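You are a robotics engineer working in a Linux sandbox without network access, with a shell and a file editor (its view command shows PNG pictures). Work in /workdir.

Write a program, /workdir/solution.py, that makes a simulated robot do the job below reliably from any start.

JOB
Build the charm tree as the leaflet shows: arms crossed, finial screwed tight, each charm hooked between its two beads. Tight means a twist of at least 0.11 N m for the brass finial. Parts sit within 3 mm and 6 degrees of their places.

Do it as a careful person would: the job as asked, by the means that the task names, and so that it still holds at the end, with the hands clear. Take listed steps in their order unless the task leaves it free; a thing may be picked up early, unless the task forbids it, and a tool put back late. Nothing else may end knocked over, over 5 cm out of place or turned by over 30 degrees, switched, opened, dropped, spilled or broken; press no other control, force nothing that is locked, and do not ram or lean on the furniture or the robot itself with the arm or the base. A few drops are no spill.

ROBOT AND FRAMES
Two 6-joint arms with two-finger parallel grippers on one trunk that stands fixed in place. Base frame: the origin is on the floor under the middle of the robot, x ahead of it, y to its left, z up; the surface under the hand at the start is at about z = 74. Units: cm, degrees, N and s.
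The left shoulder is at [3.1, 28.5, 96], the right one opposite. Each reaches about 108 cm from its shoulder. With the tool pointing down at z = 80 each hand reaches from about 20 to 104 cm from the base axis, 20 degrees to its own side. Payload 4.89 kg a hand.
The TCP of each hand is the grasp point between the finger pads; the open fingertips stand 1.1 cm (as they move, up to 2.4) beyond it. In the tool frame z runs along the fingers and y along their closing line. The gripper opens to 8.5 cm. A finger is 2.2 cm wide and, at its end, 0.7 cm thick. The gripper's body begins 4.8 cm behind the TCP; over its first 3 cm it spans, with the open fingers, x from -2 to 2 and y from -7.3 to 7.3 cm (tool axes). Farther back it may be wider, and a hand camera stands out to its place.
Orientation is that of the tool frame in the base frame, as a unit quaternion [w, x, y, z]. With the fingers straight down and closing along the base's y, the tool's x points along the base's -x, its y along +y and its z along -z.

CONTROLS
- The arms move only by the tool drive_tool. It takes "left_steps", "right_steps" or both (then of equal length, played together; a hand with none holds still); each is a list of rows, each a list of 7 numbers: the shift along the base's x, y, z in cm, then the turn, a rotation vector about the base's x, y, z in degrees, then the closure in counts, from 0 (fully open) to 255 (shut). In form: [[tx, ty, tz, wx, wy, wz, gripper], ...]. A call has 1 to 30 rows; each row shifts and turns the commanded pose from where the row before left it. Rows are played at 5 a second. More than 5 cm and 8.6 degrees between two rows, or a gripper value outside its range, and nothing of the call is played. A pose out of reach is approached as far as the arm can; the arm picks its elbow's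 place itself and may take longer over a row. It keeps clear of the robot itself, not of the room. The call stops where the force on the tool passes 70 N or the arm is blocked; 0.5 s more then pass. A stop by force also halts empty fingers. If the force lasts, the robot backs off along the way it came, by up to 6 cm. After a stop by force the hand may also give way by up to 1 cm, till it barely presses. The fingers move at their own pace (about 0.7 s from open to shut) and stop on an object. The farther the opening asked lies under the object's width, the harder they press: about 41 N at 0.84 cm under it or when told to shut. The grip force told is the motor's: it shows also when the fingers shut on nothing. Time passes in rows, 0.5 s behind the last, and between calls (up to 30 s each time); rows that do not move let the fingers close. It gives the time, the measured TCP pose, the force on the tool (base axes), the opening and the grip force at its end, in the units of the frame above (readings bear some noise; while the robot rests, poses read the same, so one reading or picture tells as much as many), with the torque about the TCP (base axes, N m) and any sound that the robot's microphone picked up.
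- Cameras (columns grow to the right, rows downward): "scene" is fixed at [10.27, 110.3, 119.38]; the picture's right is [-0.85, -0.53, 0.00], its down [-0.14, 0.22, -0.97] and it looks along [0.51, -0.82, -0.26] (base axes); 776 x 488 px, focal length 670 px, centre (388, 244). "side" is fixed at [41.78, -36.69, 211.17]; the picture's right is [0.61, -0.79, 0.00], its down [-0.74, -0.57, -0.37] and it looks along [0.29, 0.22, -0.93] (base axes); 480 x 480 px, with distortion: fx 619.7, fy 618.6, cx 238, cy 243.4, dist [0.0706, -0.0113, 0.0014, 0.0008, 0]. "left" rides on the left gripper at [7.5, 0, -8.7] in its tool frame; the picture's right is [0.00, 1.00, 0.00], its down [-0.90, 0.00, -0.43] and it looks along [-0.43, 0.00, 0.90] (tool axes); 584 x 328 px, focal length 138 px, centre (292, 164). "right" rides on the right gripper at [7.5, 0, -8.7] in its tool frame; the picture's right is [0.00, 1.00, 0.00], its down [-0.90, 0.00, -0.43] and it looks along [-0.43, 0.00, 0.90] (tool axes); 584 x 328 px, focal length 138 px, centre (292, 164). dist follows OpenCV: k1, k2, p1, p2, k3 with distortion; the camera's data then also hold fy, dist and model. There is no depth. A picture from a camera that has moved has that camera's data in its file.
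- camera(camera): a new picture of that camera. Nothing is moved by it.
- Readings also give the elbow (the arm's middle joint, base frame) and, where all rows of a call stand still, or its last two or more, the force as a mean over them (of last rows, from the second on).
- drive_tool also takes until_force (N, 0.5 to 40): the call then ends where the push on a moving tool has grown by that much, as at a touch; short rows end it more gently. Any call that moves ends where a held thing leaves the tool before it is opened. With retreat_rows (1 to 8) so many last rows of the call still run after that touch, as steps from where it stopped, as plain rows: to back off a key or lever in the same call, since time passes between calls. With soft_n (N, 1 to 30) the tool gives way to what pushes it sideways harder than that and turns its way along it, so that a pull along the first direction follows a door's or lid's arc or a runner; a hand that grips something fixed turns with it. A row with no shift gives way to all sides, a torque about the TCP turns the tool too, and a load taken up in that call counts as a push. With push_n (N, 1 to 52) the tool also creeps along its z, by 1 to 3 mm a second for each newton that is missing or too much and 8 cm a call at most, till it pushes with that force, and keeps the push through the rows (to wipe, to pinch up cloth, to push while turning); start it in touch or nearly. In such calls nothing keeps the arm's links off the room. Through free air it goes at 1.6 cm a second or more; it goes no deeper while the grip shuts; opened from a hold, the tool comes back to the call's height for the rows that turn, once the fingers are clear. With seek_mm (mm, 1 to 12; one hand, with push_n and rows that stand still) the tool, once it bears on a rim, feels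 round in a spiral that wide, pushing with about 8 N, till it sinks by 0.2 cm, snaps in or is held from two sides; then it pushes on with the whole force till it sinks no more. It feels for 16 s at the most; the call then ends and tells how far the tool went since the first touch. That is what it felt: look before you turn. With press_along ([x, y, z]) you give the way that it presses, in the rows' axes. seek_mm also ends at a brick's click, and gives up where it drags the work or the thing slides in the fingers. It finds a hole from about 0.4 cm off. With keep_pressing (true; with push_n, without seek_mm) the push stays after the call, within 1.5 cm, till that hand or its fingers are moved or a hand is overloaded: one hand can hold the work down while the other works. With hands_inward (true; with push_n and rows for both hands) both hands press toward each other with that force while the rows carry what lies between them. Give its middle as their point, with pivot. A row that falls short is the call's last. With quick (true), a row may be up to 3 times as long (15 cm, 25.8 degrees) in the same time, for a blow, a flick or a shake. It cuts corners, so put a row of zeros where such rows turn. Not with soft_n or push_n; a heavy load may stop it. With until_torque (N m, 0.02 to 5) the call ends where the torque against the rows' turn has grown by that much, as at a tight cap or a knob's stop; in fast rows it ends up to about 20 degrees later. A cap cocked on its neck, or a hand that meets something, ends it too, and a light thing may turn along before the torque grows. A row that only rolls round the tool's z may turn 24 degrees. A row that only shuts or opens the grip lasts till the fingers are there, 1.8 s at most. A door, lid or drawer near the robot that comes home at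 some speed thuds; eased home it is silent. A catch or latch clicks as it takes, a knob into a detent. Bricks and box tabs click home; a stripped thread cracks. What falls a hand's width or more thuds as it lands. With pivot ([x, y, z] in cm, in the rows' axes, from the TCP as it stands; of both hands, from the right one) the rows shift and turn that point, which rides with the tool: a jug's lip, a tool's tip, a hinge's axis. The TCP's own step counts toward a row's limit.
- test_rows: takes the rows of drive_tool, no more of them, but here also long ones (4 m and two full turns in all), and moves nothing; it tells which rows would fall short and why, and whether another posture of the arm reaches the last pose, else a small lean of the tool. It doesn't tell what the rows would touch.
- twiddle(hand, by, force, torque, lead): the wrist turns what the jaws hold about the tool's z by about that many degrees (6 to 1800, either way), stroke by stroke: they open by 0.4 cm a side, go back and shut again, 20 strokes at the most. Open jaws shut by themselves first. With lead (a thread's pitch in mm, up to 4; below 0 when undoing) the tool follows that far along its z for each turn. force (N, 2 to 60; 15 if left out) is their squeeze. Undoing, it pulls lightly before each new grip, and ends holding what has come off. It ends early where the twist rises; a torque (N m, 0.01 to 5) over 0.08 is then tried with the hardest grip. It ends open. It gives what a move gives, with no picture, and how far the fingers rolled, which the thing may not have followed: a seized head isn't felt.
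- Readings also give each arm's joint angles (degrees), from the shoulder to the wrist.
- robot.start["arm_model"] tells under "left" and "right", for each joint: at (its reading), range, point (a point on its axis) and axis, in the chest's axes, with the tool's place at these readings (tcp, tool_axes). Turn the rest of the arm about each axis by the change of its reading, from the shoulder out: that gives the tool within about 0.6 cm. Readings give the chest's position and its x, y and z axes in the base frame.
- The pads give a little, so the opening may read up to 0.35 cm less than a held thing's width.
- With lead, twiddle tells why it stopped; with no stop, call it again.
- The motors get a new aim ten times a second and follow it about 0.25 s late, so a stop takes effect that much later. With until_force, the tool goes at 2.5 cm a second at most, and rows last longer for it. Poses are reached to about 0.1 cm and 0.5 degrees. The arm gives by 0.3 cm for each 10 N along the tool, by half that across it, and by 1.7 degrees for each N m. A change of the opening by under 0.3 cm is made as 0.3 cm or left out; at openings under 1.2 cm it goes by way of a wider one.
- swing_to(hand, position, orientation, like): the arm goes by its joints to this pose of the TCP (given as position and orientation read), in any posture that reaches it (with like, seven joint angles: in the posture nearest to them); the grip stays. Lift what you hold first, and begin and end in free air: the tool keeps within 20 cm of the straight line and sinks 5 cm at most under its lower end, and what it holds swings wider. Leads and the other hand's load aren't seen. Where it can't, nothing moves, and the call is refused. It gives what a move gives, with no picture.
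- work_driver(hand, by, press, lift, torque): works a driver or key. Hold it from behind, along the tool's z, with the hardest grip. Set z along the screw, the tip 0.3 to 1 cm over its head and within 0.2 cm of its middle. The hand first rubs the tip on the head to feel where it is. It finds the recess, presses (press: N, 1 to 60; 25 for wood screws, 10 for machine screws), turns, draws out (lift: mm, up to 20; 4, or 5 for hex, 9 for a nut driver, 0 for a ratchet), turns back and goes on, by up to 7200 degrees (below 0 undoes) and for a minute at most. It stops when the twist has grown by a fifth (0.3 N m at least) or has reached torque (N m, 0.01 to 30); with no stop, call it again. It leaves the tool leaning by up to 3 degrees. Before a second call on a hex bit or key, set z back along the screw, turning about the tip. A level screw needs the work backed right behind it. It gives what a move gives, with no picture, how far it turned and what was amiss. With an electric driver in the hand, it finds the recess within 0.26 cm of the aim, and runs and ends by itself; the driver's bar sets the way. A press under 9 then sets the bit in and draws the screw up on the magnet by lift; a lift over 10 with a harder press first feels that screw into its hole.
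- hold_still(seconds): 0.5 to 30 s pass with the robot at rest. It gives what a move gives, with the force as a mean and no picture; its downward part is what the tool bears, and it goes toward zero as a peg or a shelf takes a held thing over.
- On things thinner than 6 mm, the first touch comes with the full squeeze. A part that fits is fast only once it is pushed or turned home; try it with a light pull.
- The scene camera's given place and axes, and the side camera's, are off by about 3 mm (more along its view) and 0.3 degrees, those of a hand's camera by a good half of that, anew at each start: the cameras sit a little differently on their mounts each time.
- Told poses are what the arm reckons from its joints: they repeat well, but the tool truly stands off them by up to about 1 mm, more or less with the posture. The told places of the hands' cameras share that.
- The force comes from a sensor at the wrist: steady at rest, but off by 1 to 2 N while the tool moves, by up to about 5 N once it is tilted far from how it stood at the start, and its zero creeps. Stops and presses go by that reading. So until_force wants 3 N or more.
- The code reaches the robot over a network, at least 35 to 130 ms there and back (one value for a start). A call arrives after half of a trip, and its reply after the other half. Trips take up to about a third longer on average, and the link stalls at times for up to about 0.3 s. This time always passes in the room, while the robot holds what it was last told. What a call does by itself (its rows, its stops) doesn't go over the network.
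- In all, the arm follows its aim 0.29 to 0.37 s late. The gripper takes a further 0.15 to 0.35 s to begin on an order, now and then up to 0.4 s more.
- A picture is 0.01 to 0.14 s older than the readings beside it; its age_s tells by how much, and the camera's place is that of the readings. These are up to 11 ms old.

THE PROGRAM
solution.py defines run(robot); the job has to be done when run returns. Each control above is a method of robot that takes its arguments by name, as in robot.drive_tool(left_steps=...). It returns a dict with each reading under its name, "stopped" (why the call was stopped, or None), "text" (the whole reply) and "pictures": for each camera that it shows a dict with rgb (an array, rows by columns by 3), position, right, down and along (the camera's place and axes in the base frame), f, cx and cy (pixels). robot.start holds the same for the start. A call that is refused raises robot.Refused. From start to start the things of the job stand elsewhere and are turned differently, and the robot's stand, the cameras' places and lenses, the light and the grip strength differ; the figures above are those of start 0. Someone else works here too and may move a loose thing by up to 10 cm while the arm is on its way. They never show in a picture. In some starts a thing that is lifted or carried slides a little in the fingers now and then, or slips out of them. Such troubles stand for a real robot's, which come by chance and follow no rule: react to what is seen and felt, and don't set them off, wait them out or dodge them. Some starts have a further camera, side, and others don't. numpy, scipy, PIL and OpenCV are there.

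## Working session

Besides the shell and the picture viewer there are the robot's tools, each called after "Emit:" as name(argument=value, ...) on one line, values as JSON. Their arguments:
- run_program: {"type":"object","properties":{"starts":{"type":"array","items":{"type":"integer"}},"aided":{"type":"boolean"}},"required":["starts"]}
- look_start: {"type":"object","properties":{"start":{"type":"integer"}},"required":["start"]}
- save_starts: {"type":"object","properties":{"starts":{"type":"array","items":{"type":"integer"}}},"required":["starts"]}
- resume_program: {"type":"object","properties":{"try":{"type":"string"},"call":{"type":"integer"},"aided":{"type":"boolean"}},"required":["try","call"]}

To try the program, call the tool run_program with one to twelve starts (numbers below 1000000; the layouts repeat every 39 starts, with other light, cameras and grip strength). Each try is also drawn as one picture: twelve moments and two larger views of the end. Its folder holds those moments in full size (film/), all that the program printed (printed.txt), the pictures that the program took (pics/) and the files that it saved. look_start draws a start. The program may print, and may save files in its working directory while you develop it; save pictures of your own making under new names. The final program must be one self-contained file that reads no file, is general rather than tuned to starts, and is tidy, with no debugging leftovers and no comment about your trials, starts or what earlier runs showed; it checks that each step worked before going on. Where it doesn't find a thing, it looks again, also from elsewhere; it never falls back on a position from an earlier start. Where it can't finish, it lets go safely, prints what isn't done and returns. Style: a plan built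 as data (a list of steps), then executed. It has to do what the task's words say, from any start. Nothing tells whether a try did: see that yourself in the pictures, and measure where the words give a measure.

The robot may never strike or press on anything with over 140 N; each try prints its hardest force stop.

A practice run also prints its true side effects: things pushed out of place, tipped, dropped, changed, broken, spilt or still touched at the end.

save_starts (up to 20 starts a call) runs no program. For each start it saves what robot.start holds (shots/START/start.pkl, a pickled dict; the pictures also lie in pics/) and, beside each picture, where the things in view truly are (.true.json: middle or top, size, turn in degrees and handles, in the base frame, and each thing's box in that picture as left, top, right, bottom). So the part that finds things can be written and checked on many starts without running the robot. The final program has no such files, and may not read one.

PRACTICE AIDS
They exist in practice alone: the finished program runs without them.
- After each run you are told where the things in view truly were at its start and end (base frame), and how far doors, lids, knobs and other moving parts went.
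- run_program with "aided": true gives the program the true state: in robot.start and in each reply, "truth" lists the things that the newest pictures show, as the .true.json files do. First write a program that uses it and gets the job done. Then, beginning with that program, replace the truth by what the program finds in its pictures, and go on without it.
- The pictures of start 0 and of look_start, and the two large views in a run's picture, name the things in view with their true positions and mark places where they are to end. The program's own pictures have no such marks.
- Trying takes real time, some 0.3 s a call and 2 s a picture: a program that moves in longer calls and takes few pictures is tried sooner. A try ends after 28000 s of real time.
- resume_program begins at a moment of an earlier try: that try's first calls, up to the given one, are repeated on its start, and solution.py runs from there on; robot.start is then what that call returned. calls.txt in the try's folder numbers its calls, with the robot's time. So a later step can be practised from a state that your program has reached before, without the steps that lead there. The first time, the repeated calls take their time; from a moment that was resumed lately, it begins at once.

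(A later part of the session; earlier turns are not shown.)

Emit:
run_program(starts=[6007,6010,6013,6016,6019,6022,6025,6028,6031,6034,6037,6040])

```text
start 6007: the program ran to its end; ended at 889 s after 314 calls; force stops 0; side effects: none; picture: runs/037_start6007/film.png
truly, at the start (base frame, cm): round black foot middle [88.4, -7.7, 75.8], turned 42.0 degrees; red mast middle [107.4, 11.3, 85.8], turned -97.0 degrees; beaded arm middle [69.7, 17.1, 74.7], turned -83.0 degrees; beaded arm middle [84.0, 19.5, 74.7], turned -99.0 degrees; red spacer middle [93.5, 13.0, 76.0], turned -145.0 degrees; yellow pouch charm middle [89.0, -26.4, 79.9], turned -100.0 degrees; yellow pouch charm middle [80.8, -33.2, 79.9], turned -100.0 degrees; red ball charm middle [75.2, -24.1, 79.9], turned -100.0 degrees; red ball charm middle [95.9, -27.6, 79.9], turned -100.0 degrees; green pouch charm middle [87.7, -34.3, 79.9], turned -100.0 degrees; green pouch charm middle [82.1, -25.3, 79.9], turned -100.0 degrees; blue ball charm middle [73.9, -32.0, 79.9], turned -100.0 degrees; blue ball charm middle [94.6, -35.5, 79.9], turned -100.0 degrees; brass finial middle [96.2, 19.1, 75.7], turned 74.0 degrees; charm block middle [84.9, -29.8, 75.5], turned -100.0 degrees
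truly, at the end (base frame, cm): round black foot middle [72.9, -7.6, 75.8], turned -45.0 degrees; red mast middle [72.9, -7.6, 86.8], turned -134.0 degrees; beaded arm middle [72.8, -7.6, 96.2], turned -134.0 degrees; beaded arm middle [72.8, -7.6, 90.8], turned -44.0 degrees; red spacer middle [72.9, -7.6, 93.5], turned -161.0 degrees; yellow pouch charm middle [77.0, -11.5, 85.9], turned 45.0 degrees; yellow pouch charm middle [68.9, -3.6, 85.9], turned 46.0 degrees; red ball charm middle [65.0, 0.3, 85.9], turned 46.0 degrees; red ball charm middle [80.9, -15.2, 85.9], turned 46.0 degrees; green pouch charm middle [76.9, -3.7, 91.3], turned -44.0 degrees; green pouch charm middle [69.0, -11.7, 91.3], turned -44.0 degrees; blue ball charm middle [65.0, -15.7, 91.3], turned -44.0 degrees; blue ball charm middle [80.7, 0.2, 91.3], turned -45.0 degrees; brass finial middle [72.9, -7.6, 98.6], turned 11.0 degrees
The charm tree is built.

start 6010: the program ran to its end; ended at 871 s after 312 calls; force stops 0; side effects: none; picture: runs/037_start6010/film.png
truly, at the start (base frame, cm): round black foot middle [79.6, 2.1, 75.8], turned -162.0 degrees; red mast middle [107.7, 14.2, 85.8], turned -87.0 degrees; beaded arm middle [69.8, 28.7, 74.7], turned -85.0 degrees; beaded arm middle [77.9, 31.2, 74.7], turned -103.0 degrees; red spacer middle [100.7, 24.2, 76.0], turned -157.0 degrees; yellow pouch charm middle [88.0, -20.2, 79.9], turned -96.0 degrees; yellow pouch charm middle [80.1, -27.4, 79.9], turned -96.0 degrees; red ball charm middle [74.1, -18.7, 79.9], turned -96.0 degrees; red ball charm middle [94.9, -21.0, 79.9], turned -96.0 degrees; green pouch charm middle [87.1, -28.1, 79.9], turned -96.0 degrees; green pouch charm middle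 [81.0, -19.4, 79.9], turned -96.0 degrees; blue ball charm middle [73.2, -26.6, 79.9], turned -96.0 degrees; blue ball charm middle [94.1, -28.9, 79.9], turned -96.0 degrees; brass finial middle [86.5, 33.8, 75.7], turned -97.0 degrees; charm block middle [84.1, -23.8, 75.5], turned -96.0 degrees
truly, at the end (base frame, cm): round black foot middle [73.1, -3.1, 75.8], turned -135.0 degrees; red mast middle [73.0, -3.1, 86.8], turned -135.0 degrees; beaded arm middle [73.0, -3.1, 90.8], turned -46.0 degrees; beaded arm middle [73.1, -3.1, 96.2], turned -136.0 degrees; red spacer middle [73.0, -3.1, 93.5], turned -174.0 degrees; yellow pouch charm middle [76.9, -7.2, 85.9], turned 44.0 degrees; yellow pouch charm middle [69.1, 0.8, 85.9], turned 44.0 degrees; red ball charm middle [65.3, 5.1, 85.9], turned 44.0 degrees; red ball charm middle [80.9, -11.1, 85.9], turned 45.0 degrees; green pouch charm middle [77.2, 0.7, 91.3], turned -46.0 degrees; green pouch charm middle [69.1, -7.1, 91.3], turned -46.0 degrees; blue ball charm middle [65.0, -11.0, 91.3], turned -46.0 degrees; blue ball charm middle [81.2, 4.5, 91.3], turned -46.0 degrees; brass finial middle [73.0, -3.1, 98.6], turned -166.0 degrees
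The charm tree is built.

start 6013: the program ran to its end; ended at 839 s after 311 calls; force stops 0; side effects: none; picture: runs/037_start6013/film.png
truly, at the start (base frame, cm): round black foot middle [85.8, 9.9, 75.8], turned 108.0 degrees; red mast middle [88.0, 27.1, 85.8], turned -97.0 degrees; beaded arm middle [66.2, 35.1, 74.7], turned -104.0 degrees; beaded arm middle [76.4, 41.2, 74.7], turned -92.0 degrees; red spacer middle [82.3, 50.2, 76.0], turned -139.0 degrees; yellow pouch charm middle [84.7, -10.9, 79.9], turned -100.0 degrees; yellow pouch charm middle [76.4, -17.6, 79.9], turned -100.0 degrees; red ball charm middle [70.9, -8.5, 79.9], turned -100.0 degrees; red ball charm middle [91.6, -12.1, 79.9], turned -100.0 degrees; green pouch charm middle [83.3, -18.8, 79.9], turned -100.0 degrees; green pouch charm middle [77.8, -9.7, 79.9], turned -100.0 degrees; blue ball charm middle [69.5, -16.3, 79.9], turned -100.0 degrees; blue ball charm middle [90.2, -20.0, 79.9], turned -100.0 degrees; brass finial middle [82.3, 38.6, 75.7], turned -83.0 degrees; charm block middle [80.5, -14.2, 75.5], turned -100.0 degrees
truly, at the end (base frame, cm): round black foot middle [70.9, 7.5, 75.8], turned 135.0 degrees; red mast middle [70.9, 7.5, 86.8], turned -136.0 degrees; beaded arm middle [70.9, 7.5, 96.2], turned -137.0 degrees; beaded arm middle [70.9, 7.5, 90.8], turned -47.0 degrees; red spacer middle [70.9, 7.5, 93.5], turned -170.0 degrees; yellow pouch charm middle [75.0, 3.5, 85.9], turned 43.0 degrees; yellow pouch charm middle [67.1, 11.7, 85.9], turned 44.0 degrees; red ball charm middle [63.3, 15.7, 85.9], turned 43.0 degrees; red ball charm middle [78.6, -0.8, 85.9], turned 43.0 degrees; green pouch charm middle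 [75.2, 11.3, 91.3], turned -46.0 degrees; green pouch charm middle [66.9, 3.6, 91.3], turned -47.0 degrees; blue ball charm middle [62.7, 0.0, 91.3], turned -47.0 degrees; blue ball charm middle [79.1, 15.1, 91.3], turned -46.0 degrees; brass finial middle [70.9, 7.5, 98.6], turned -151.0 degrees
The charm tree is built.

start 6016: the program ran to its end; ended at 850 s after 309 calls; force stops 0; side effects: none; picture: runs/037_start6016/film.png
truly, at the start (base frame, cm): round black foot middle [86.2, -1.9, 75.8], turned 123.0 degrees; red mast middle [103.6, 7.3, 85.8], turned -87.0 degrees; beaded arm middle [75.8, 24.1, 74.7], turned -86.0 degrees; beaded arm middle [81.9, 26.4, 74.7], turned -93.0 degrees; red spacer middle [95.7, 35.7, 76.0], turned 35.0 degrees; yellow pouch charm middle [90.1, -22.9, 79.9], turned -73.0 degrees; yellow pouch charm middle [85.7, -32.6, 79.9], turned -73.0 degrees; red ball charm middle [76.7, -27.0, 79.9], turned -73.0 degrees; red ball charm middle [96.8, -20.9, 79.9], turned -73.0 degrees; green pouch charm middle [92.4, -30.6, 79.9], turned -73.0 degrees; green pouch charm middle [83.4, -25.0, 79.9], turned -73.0 degrees; blue ball charm middle [79.0, -34.7, 79.9], turned -73.0 degrees; blue ball charm middle [99.1, -28.5, 79.9], turned -73.0 degrees; brass finial middle [96.2, 24.3, 75.7], turned -72.0 degrees; charm block middle [87.9, -27.8, 75.5], turned -73.0 degrees
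truly, at the end (base frame, cm): round black foot middle [78.0, -6.1, 75.8], turned 90.0 degrees; red mast middle [78.0, -6.1, 86.8], turned -90.0 degrees; beaded arm middle [78.0, -6.1, 96.2], turned 179.0 degrees; beaded arm middle [78.0, -6.1, 90.8], turned -90.0 degrees; red spacer middle [78.1, -6.1, 93.5], turned -32.0 degrees; yellow pouch charm middle [78.0, -11.8, 85.9], turned 0.0 degrees; yellow pouch charm middle [78.2, -0.6, 85.9], turned -1.0 degrees; red ball charm middle [78.2, 5.0, 85.9], turned 0.0 degrees; red ball charm middle [78.0, -17.4, 85.9], turned 0.0 degrees; green pouch charm middle [83.6, -6.3, 91.3], turned -90.0 degrees; green pouch charm middle [72.4, -6.1, 91.3], turned -90.0 degrees; blue ball charm middle [66.8, -6.0, 91.3], turned -91.0 degrees; blue ball charm middle [89.0, -6.3, 91.3], turned -91.0 degrees; brass finial middle [78.0, -6.1, 98.6], turned -151.0 degrees
The charm tree is built.

start 6019: the program ran to its end; ended at 862 s after 327 calls; force stops 0; side effects: none; picture: runs/037_start6019/film.png
truly, at the start (base frame, cm): round black foot middle [82.9, -4.5, 75.8], turned -37.0 degrees; red mast middle [102.4, 14.6, 85.8], turned -73.0 degrees; beaded arm middle [73.5, 24.8, 74.7], turned -91.0 degrees; beaded arm middle [79.8, 25.1, 74.7], turned -87.0 degrees; red spacer middle [110.6, 23.9, 76.0], turned 37.0 degrees; yellow pouch charm middle [89.8, -25.2, 79.9], turned -86.0 degrees; yellow pouch charm middle [83.4, -33.6, 79.9], turned -86.0 degrees; red ball charm middle [75.8, -26.2, 79.9], turned -86.0 degrees; red ball charm middle [96.8, -24.6, 79.9], turned -86.0 degrees; green pouch charm middle [90.4, -33.1, 79.9], turned -86.0 degrees; green pouch charm middle [82.8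, -25.7, 79.9], turned -86.0 degrees; blue ball charm middle [76.4, -34.1, 79.9], turned -86.0 degrees; blue ball charm middle [97.3, -32.6, 79.9], turned -86.0 degrees; brass finial middle [93.4, 21.0, 75.7], turned -57.0 degrees; charm block middle [86.6, -29.4, 75.5], turned -86.0 degrees
truly, at the end (base frame, cm): round black foot middle [76.0, -4.6, 75.8], turned -45.0 degrees; red mast middle [76.0, -4.6, 86.8], turned -136.0 degrees; beaded arm middle [76.0, -4.6, 96.2], turned -137.0 degrees; beaded arm middle [76.0, -4.6, 90.8], turned -46.0 degrees; red spacer middle [75.9, -4.5, 93.5], turned -37.0 degrees; yellow pouch charm middle [79.8, -8.8, 85.9], turned 44.0 degrees; yellow pouch charm middle [72.2, -0.4, 85.9], turned 44.0 degrees; red ball charm middle [68.2, 3.4, 85.9], turned 44.0 degrees; red ball charm middle [83.6, -12.7, 85.9], turned 44.0 degrees; green pouch charm middle [80.2, -0.9, 91.3], turned -47.0 degrees; green pouch charm middle [71.7, -8.3, 91.3], turned -47.0 degrees; blue ball charm middle [67.7, -12.2, 91.3], turned -47.0 degrees; blue ball charm middle [84.2, 2.9, 91.3], turned -47.0 degrees; brass finial middle [76.0, -4.6, 98.6], turned -125.0 degrees
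The charm tree is built.

start 6022: the program ran to its end; ended at 862 s after 317 calls; force stops 0; side effects: none; picture: runs/037_start6022/film.png
truly, at the start (base frame, cm): round black foot middle [69.8, -1.1, 75.8], turned 99.0 degrees; red mast middle [85.5, 18.6, 85.8], turned -82.0 degrees; beaded arm middle [65.2, 26.1, 74.7], turned -97.0 degrees; beaded arm middle [74.7, 28.1, 74.7], turned -84.0 degrees; red spacer middle [93.3, 38.7, 76.0], turned -175.0 degrees; yellow pouch charm middle [79.6, -19.1, 79.9], turned -87.0 degrees; yellow pouch charm middle [73.0, -27.5, 79.9], turned -87.0 degrees; red ball charm middle [65.6, -19.9, 79.9], turned -87.0 degrees; red ball charm middle [86.6, -18.7, 79.9], turned -87.0 degrees; green pouch charm middle [80.0, -27.1, 79.9], turned -87.0 degrees; green pouch charm middle [72.6, -19.5, 79.9], turned -87.0 degrees; blue ball charm middle [66.1, -27.9, 79.9], turned -87.0 degrees; blue ball charm middle [87.0, -26.6, 79.9], turned -87.0 degrees; brass finial middle [81.3, 31.0, 75.7], turned -35.0 degrees; charm block middle [76.3, -23.3, 75.5], turned -87.0 degrees; mast block middle [85.5, 18.6, 75.3], turned -82.0 degrees
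truly, at the end (base frame, cm): round black foot middle [74.0, 0.0, 75.8], turned 135.0 degrees; red mast middle [74.0, 0.0, 86.8], turned -136.0 degrees; beaded arm middle [74.0, 0.0, 96.2], turned -136.0 degrees; beaded arm middle [74.0, 0.0, 90.8], turned -46.0 degrees; red spacer middle [74.0, 0.0, 93.5], turned 154.0 degrees; yellow pouch charm middle [77.9, -4.0, 85.9], turned 44.0 degrees; yellow pouch charm middle [70.1, 4.2, 85.9], turned 44.0 degrees; red ball charm middle [66.4, 8.1, 85.9], turned 43.0 degrees; red ball charm middle [81.7, -8.0, 85.9], turned 44.0 degrees; green pouch charm middle [78.1, 3.7, 91.3], turned -46.0 degrees; green pouch charm middle [70.1, -4.0, 91.3], turned -46.0 degrees; blue ball charm middle [66.0, -7.9, 91.3], turned -46.0 degrees; blue ball charm middle [82.1, 7.5, 91.3], turned -46.0 degrees; brass finial middle [74.0, 0.0, 98.6], turned -107.0 degrees
The charm tree is built.

start 6025: the program ran to its end; ended at 874 s after 315 calls; force stops 0; side effects: none; picture: runs/037_start6025/film.png
truly, at the start (base frame, cm): round black foot middle [72.6, 9.8, 75.8], turned 84.0 degrees; red mast middle [99.5, 24.0, 85.8], turned -112.0 degrees; beaded arm middle [80.4, 32.8, 74.7], turned -91.0 degrees; beaded arm middle [74.5, 36.8, 74.7], turned -91.0 degrees; red spacer middle [101.8, 39.8, 76.0], turned -1.0 degrees; yellow pouch charm middle [81.1, -7.1, 79.9], turned -97.0 degrees; yellow pouch charm middle [73.2, -14.2, 79.9], turned -97.0 degrees; red ball charm middle [67.2, -5.3, 79.9], turned -97.0 degrees; red ball charm middle [88.1, -8.0, 79.9], turned -97.0 degrees; green pouch charm middle [80.1, -15.1, 79.9], turned -97.0 degrees; green pouch charm middle [74.2, -6.2, 79.9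], turned -97.0 degrees; blue ball charm middle [66.2, -13.3, 79.9], turned -97.0 degrees; blue ball charm middle [87.1, -16.0, 79.9], turned -97.0 degrees; brass finial middle [90.0, 31.4, 75.7], turned -68.0 degrees; charm block middle [77.1, -10.7, 75.5], turned -97.0 degrees
truly, at the end (base frame, cm): round black foot middle [69.4, 9.1, 75.8], turned 45.0 degrees; red mast middle [69.4, 9.1, 86.8], turned -134.0 degrees; beaded arm middle [69.4, 9.1, 90.8], turned -45.0 degrees; beaded arm middle [69.4, 9.0, 96.2], turned -135.0 degrees; red spacer middle [69.5, 9.0, 93.5], turned -149.0 degrees; yellow pouch charm middle [73.3, 4.9, 85.9], turned 45.0 degrees; yellow pouch charm middle [65.5, 13.1, 85.9], turned 45.0 degrees; red ball charm middle [61.6, 17.0, 85.9], turned 45.0 degrees; red ball charm middle [77.2, 1.1, 85.9], turned 45.0 degrees; green pouch charm middle [65.6, 5.0, 91.3], turned -45.0 degrees; green pouch charm middle [73.5, 12.9, 91.3], turned -45.0 degrees; blue ball charm middle [77.1, 16.9, 91.3], turned -44.0 degrees; blue ball charm middle [61.6, 1.1, 91.3], turned -45.0 degrees; brass finial middle [69.4, 9.1, 98.6], turned -113.0 degrees
The charm tree is built.

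start 6028: the program ran to its end; ended at 861 s after 317 calls; force stops 0; side effects: none; picture: runs/037_start6028/film.png
truly, at the start (base frame, cm): round black foot middle [80.2, -0.1, 75.8], turned -2.0 degrees; red mast middle [94.5, 22.6, 85.8], turned -66.0 degrees; beaded arm middle [64.9, 25.9, 74.7], turned -82.0 degrees; beaded arm middle [74.8, 31.5, 74.7], turned -83.0 degrees; red spacer middle [86.3, 20.6, 76.0], turned 48.0 degrees; yellow pouch charm middle [81.3, -18.9, 79.9], turned -108.0 degrees; yellow pouch charm middle [72.1, -24.3, 79.9], turned -108.0 degrees; red ball charm middle [68.0, -14.5, 79.9], turned -108.0 degrees; red ball charm middle [87.9, -21.1, 79.9], turned -108.0 degrees; green pouch charm middle [78.8, -26.5, 79.9], turned -108.0 degrees; green pouch charm middle [74.7, -16.7, 79.9], turned -108.0 degrees; blue ball charm middle [65.5, -22.1, 79.9], turned -108.0 degrees; blue ball charm middle [85.4, -28.7, 79.9], turned -108.0 degrees; brass finial middle [94.5, 35.9, 75.7], turned -142.0 degrees; charm block middle [76.7, -21.6, 75.5], turned -108.0 degrees; mast block middle [94.5, 22.6, 75.3], turned -66.0 degrees
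truly, at the end (base frame, cm): round black foot middle [75.3, 4.4, 75.8], turned 45.0 degrees; red mast middle [75.3, 4.4, 86.8], turned -135.0 degrees; beaded arm middle [75.3, 4.3, 90.8], turned -46.0 degrees; beaded arm middle [75.3, 4.3, 96.2], turned -136.0 degrees; red spacer middle [75.3, 4.4, 93.5], turned 33.0 degrees; yellow pouch charm middle [79.4, 0.3, 85.9], turned 44.0 degrees; yellow pouch charm middle [71.5, 8.4, 85.9], turned 44.0 degrees; red ball charm middle [67.6, 12.4, 85.9], turned 45.0 degrees; red ball charm middle [83.3, -3.6, 85.9], turned 44.0 degrees; green pouch charm middle [71.3, 0.3, 91.3], turned -46.0 degrees; green pouch charm middle [79.3, 8.3, 91.3], turned -46.0 degrees; blue ball charm middle [83.3, 11.8, 91.3], turned -45.0 degrees; blue ball charm middle [67.3, -3.6, 91.3], turned -46.0 degrees; brass finial middle [75.3, 4.4, 98.6], turned 148.0 degrees
The charm tree is built.

start 6031: the program ran to its end; ended at 799 s after 309 calls; force stops 0; side effects: none; picture: runs/037_start6031/film.png
truly, at the start (base frame, cm): round black foot middle [77.1, 3.7, 75.8], turned -77.0 degrees; red mast middle [103.7, 23.4, 85.8], turned -62.0 degrees; beaded arm middle [65.6, 35.1, 74.7], turned -102.0 degrees; beaded arm middle [77.2, 26.6, 74.7], turned -113.0 degrees; red spacer middle [89.5, 10.8, 76.0], turned -125.0 degrees; yellow pouch charm middle [81.9, -15.2, 79.9], turned -81.0 degrees; yellow pouch charm middle [76.2, -24.2, 79.9], turned -81.0 degrees; red ball charm middle [68.1, -17.3, 79.9], turned -81.0 degrees; red ball charm middle [88.8, -14.1, 79.9], turned -81.0 degrees; green pouch charm middle [83.1, -23.1, 79.9], turned -81.0 degrees; green pouch charm middle [75.0, -16.3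, 79.9], turned -81.0 degrees; blue ball charm middle [69.3, -25.2, 79.9], turned -81.0 degrees; blue ball charm middle [90.0, -22.1, 79.9], turned -81.0 degrees; brass finial middle [87.8, 40.7, 75.7], turned -88.0 degrees; charm block middle [79.1, -19.7, 75.5], turned -81.0 degrees
truly, at the end (base frame, cm): round black foot middle [72.5, 3.0, 75.8], turned -45.0 degrees; red mast middle [72.5, 3.0, 86.8], turned -133.0 degrees; beaded arm middle [72.5, 3.0, 90.8], turned -44.0 degrees; beaded arm middle [72.5, 3.0, 96.2], turned -133.0 degrees; red spacer middle [72.5, 3.0, 93.5], turned -138.0 degrees; yellow pouch charm middle [76.4, -1.0, 85.9], turned 46.0 degrees; yellow pouch charm middle [68.5, 6.9, 85.9], turned 46.0 degrees; red ball charm middle [64.5, 10.8, 85.9], turned 47.0 degrees; red ball charm middle [80.6, -4.9, 85.9], turned 46.0 degrees; green pouch charm middle [76.5, 7.0, 91.3], turned -43.0 degrees; green pouch charm middle [68.7, -1.1, 91.3], turned -43.0 degrees; blue ball charm middle [64.9, -5.2, 91.3], turned -44.0 degrees; blue ball charm middle [80.0, 11.2, 91.3], turned -43.0 degrees; brass finial middle [72.5, 3.0, 98.6], turned -147.0 degrees
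The charm tree is built.

start 6034: the program ran to its end; ended at 915 s after 345 calls; force stops 0; side effects: none; picture: runs/037_start6034/film.png
truly, at the start (base frame, cm): round black foot middle [86.0, 2.5, 75.8], turned 16.0 degrees; red mast middle [90.4, 31.6, 85.8], turned -107.0 degrees; beaded arm middle [73.1, 35.7, 74.7], turned -88.0 degrees; beaded arm middle [79.6, 29.0, 74.7], turned -89.0 degrees; red spacer middle [71.4, 6.4, 76.0], turned 133.0 degrees; yellow pouch charm middle [85.9, -15.9, 79.9], turned -106.0 degrees; yellow pouch charm middle [77.0, -21.6, 79.9], turned -106.0 degrees; red ball charm middle [72.5, -12.0, 79.9], turned -106.0 degrees; red ball charm middle [92.6, -17.8, 79.9], turned -106.0 degrees; green pouch charm middle [83.7, -23.6, 79.9], turned -106.0 degrees; green pouch charm middle [79.2, -13.9, 79.9], turned -106.0 degrees; blue ball charm middle [70.2, -19.7, 79.9], turned -106.0 degrees; blue ball charm middle [90.4, -25.5, 79.9], turned -106.0 degrees; brass finial middle [98.3, 33.6, 75.7], turned -85.0 degrees; charm block middle [81.4, -18.8, 75.5], turned -106.0 degrees; mast block middle [90.4, 31.6, 75.3], turned -107.0 degrees
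truly, at the end (base frame, cm): round black foot middle [76.0, 3.0, 75.8], turned 45.0 degrees; red mast middle [76.0, 3.0, 86.8], turned -135.0 degrees; beaded arm middle [76.0, 3.0, 90.8], turned -45.0 degrees; beaded arm middle [76.0, 3.0, 96.2], turned -135.0 degrees; red spacer middle [76.1, 3.0, 93.5], turned 139.0 degrees; yellow pouch charm middle [80.1, -1.1, 85.9], turned 45.0 degrees; yellow pouch charm middle [72.2, 7.0, 85.9], turned 44.0 degrees; red ball charm middle [84.1, -4.8, 85.9], turned 45.0 degrees; red ball charm middle [68.2, 10.8, 85.9], turned 45.0 degrees; green pouch charm middle [79.9, 7.0, 91.3], turned -45.0 degrees; green pouch charm middle [72.2, -1.1, 91.3], turned -44.0 degrees; blue ball charm middle [84.0, 10.7, 91.3], turned -45.0 degrees; blue ball charm middle [68.2, -5.1, 91.3], turned -45.0 degrees; brass finial middle [76.0, 3.0, 98.6], turned -155.0 degrees
The charm tree is built.

start 6037: the program ran to its end; ended at 878 s after 313 calls; force stops 0; side effects: none; picture: runs/037_start6037/film.png
truly, at the start (base frame, cm): round black foot middle [82.0, -4.5, 75.8], turned -148.0 degrees; red mast middle [101.1, 6.4, 85.8], turned -99.0 degrees; beaded arm middle [70.9, 25.2, 74.7], turned -82.0 degrees; beaded arm middle [79.9, 23.1, 74.7], turned -79.0 degrees; red spacer middle [88.0, 27.6, 76.0], turned -32.0 degrees; yellow pouch charm middle [83.4, -24.0, 79.9], turned -77.0 degrees; yellow pouch charm middle [78.5, -33.4, 79.9], turned -77.0 degrees; red ball charm middle [69.8, -27.2, 79.9], turned -77.0 degrees; red ball charm middle [90.3, -22.4, 79.9], turned -77.0 degrees; green pouch charm middle [85.3, -31.8, 79.9], turned -77.0 degrees; green pouch charm middle [76.6, -25.6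, 79.9], turned -77.0 degrees; blue ball charm middle [71.6, -35.0, 79.9], turned -77.0 degrees; blue ball charm middle [92.1, -30.2, 79.9], turned -77.0 degrees; brass finial middle [107.1, 28.0, 75.7], turned 106.0 degrees; charm block middle [80.9, -28.7, 75.5], turned -77.0 degrees
truly, at the end (base frame, cm): round black foot middle [75.8, -0.1, 75.8], turned -135.0 degrees; red mast middle [75.9, -0.1, 86.8], turned -135.0 degrees; beaded arm middle [75.9, -0.1, 96.2], turned -135.0 degrees; beaded arm middle [75.9, -0.1, 90.8], turned -45.0 degrees; red spacer middle [75.8, -0.1, 93.5], turned -48.0 degrees; yellow pouch charm middle [80.0, -4.0, 85.9], turned 44.0 degrees; yellow pouch charm middle [72.0, 3.9, 85.9], turned 45.0 degrees; red ball charm middle [68.2, 7.8, 85.9], turned 45.0 degrees; red ball charm middle [83.8, -8.1, 85.9], turned 45.0 degrees; green pouch charm middle [79.8, 3.8, 91.3], turned -45.0 degrees; green pouch charm middle [71.9, -4.2, 91.3], turned -45.0 degrees; blue ball charm middle [67.8, -7.9, 91.3], turned -46.0 degrees; blue ball charm middle [83.8, 7.5, 91.3], turned -45.0 degrees; brass finial middle [75.9, -0.1, 98.6], turned -23.0 degrees
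The charm tree is built.

start 6040: the program ran to its end; ended at 851 s after 312 calls; force stops 0; side effects: none; picture: runs/037_start6040/film.png
truly, at the start (base frame, cm): round black foot middle [72.3, 7.7, 75.8], turned 96.0 degrees; red mast middle [98.2, 18.2, 85.8], turned -62.0 degrees; beaded arm middle [66.2, 39.4, 74.7], turned -109.0 degrees; beaded arm middle [78.1, 35.2, 74.7], turned -84.0 degrees; red spacer middle [93.9, 28.2, 76.0], turned 1.0 degrees; yellow pouch charm middle [82.0, -9.6, 79.9], turned -84.0 degrees; yellow pouch charm middle [76.0, -18.4, 79.9], turned -84.0 degrees; red ball charm middle [68.1, -11.2, 79.9], turned -84.0 degrees; red ball charm middle [89.0, -8.9, 79.9], turned -84.0 degrees; green pouch charm middle [82.9, -17.6, 79.9], turned -84.0 degrees; green pouch charm middle [75.1, -10.4, 79.9], turned -84.0 degrees; blue ball charm middle [69.0, -19.2, 79.9], turned -84.0 degrees; blue ball charm middle [89.9, -16.8, 79.9], turned -84.0 degrees; brass finial middle [84.6, 40.8, 75.7], turned -117.0 degrees; charm block middle [79.0, -14.0, 75.5], turned -84.0 degrees; mast block middle [98.2, 18.2, 75.3], turned -62.0 degrees
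truly, at the end (base frame, cm): round black foot middle [70.9, 7.4, 75.8], turned 135.0 degrees; red mast middle [70.9, 7.4, 86.8], turned -136.0 degrees; beaded arm middle [70.9, 7.4, 96.2], turned -136.0 degrees; beaded arm middle [70.9, 7.4, 90.8], turned -46.0 degrees; red spacer middle [70.9, 7.4, 93.5], turned -16.0 degrees; yellow pouch charm middle [75.1, 3.3, 85.9], turned 44.0 degrees; yellow pouch charm middle [67.1, 11.4, 85.9], turned 44.0 degrees; red ball charm middle [63.4, 15.5, 85.9], turned 43.0 degrees; red ball charm middle [78.7, -0.9, 85.9], turned 44.0 degrees; green pouch charm middle [75.0, 11.1, 91.3], turned -46.0 degrees; green pouch charm middle [67.0, 3.5, 91.3], turned -47.0 degrees; blue ball charm middle [62.9, -0.5, 91.3], turned -47.0 degrees; blue ball charm middle [79.0, 14.8, 91.3], turned -47.0 degrees; brass finial middle [70.9, 7.4, 98.6], turned 179.0 degrees
The charm tree is built.
```

```bash
cd /workdir && ls runs/037_start6013 | head; cat t_end.py | head -50
```

```text
calls.txt
film
film.png
pics
printed.txt
solution.py
# end state of each aided try, from the last truth seen per thing
import sys,glob,pickle,numpy as np
for d in sorted(sum([glob.glob(f'runs/{r}_*') for r in sys.argv[1:]],[])):
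    for f in sorted(glob.glob(d+'/v*.pkl'))[::-1]:
        T=pickle.load(open(f,'rb'))['truth'] or []
        if sum('charm' in t['name'] and 'block' not in t['name'] for t in T)==8 and sum('arm'==t['name'][-3:] and 'charm' not in t['name'] for t in T)==2: break
    arms=sorted([t for t in T if t['name']=='beaded arm'],key=lambda t:t['centre'][2]); out=[]
    for col,a,g in (('yellow',0,5.6),('red ball',0,11.2),('green',1,5.6),('blue',1,11.2)):
        for t in T:
            if t['name'].startswith(col):
                y=np.radians(arms[a]['yaw']); v=np.subtract(t['centre'],arms[a]['centre'])
                out.append((abs(v[0]*np.cos(y)+v[1]*np.sin(y))-g,-v[0]*np.sin(y)+v[1]*np.cos(y),(t['yaw']-arms[a]['yaw'])%180-90,t.get('tilt',0)))
    o=np.array(out); print(d[5:],f[-8:],'along',o[:,0].round(2),'across %.2f yaw %.0f tilt %.0f'%tuple(abs(o[:,1:]).max(0)))
```

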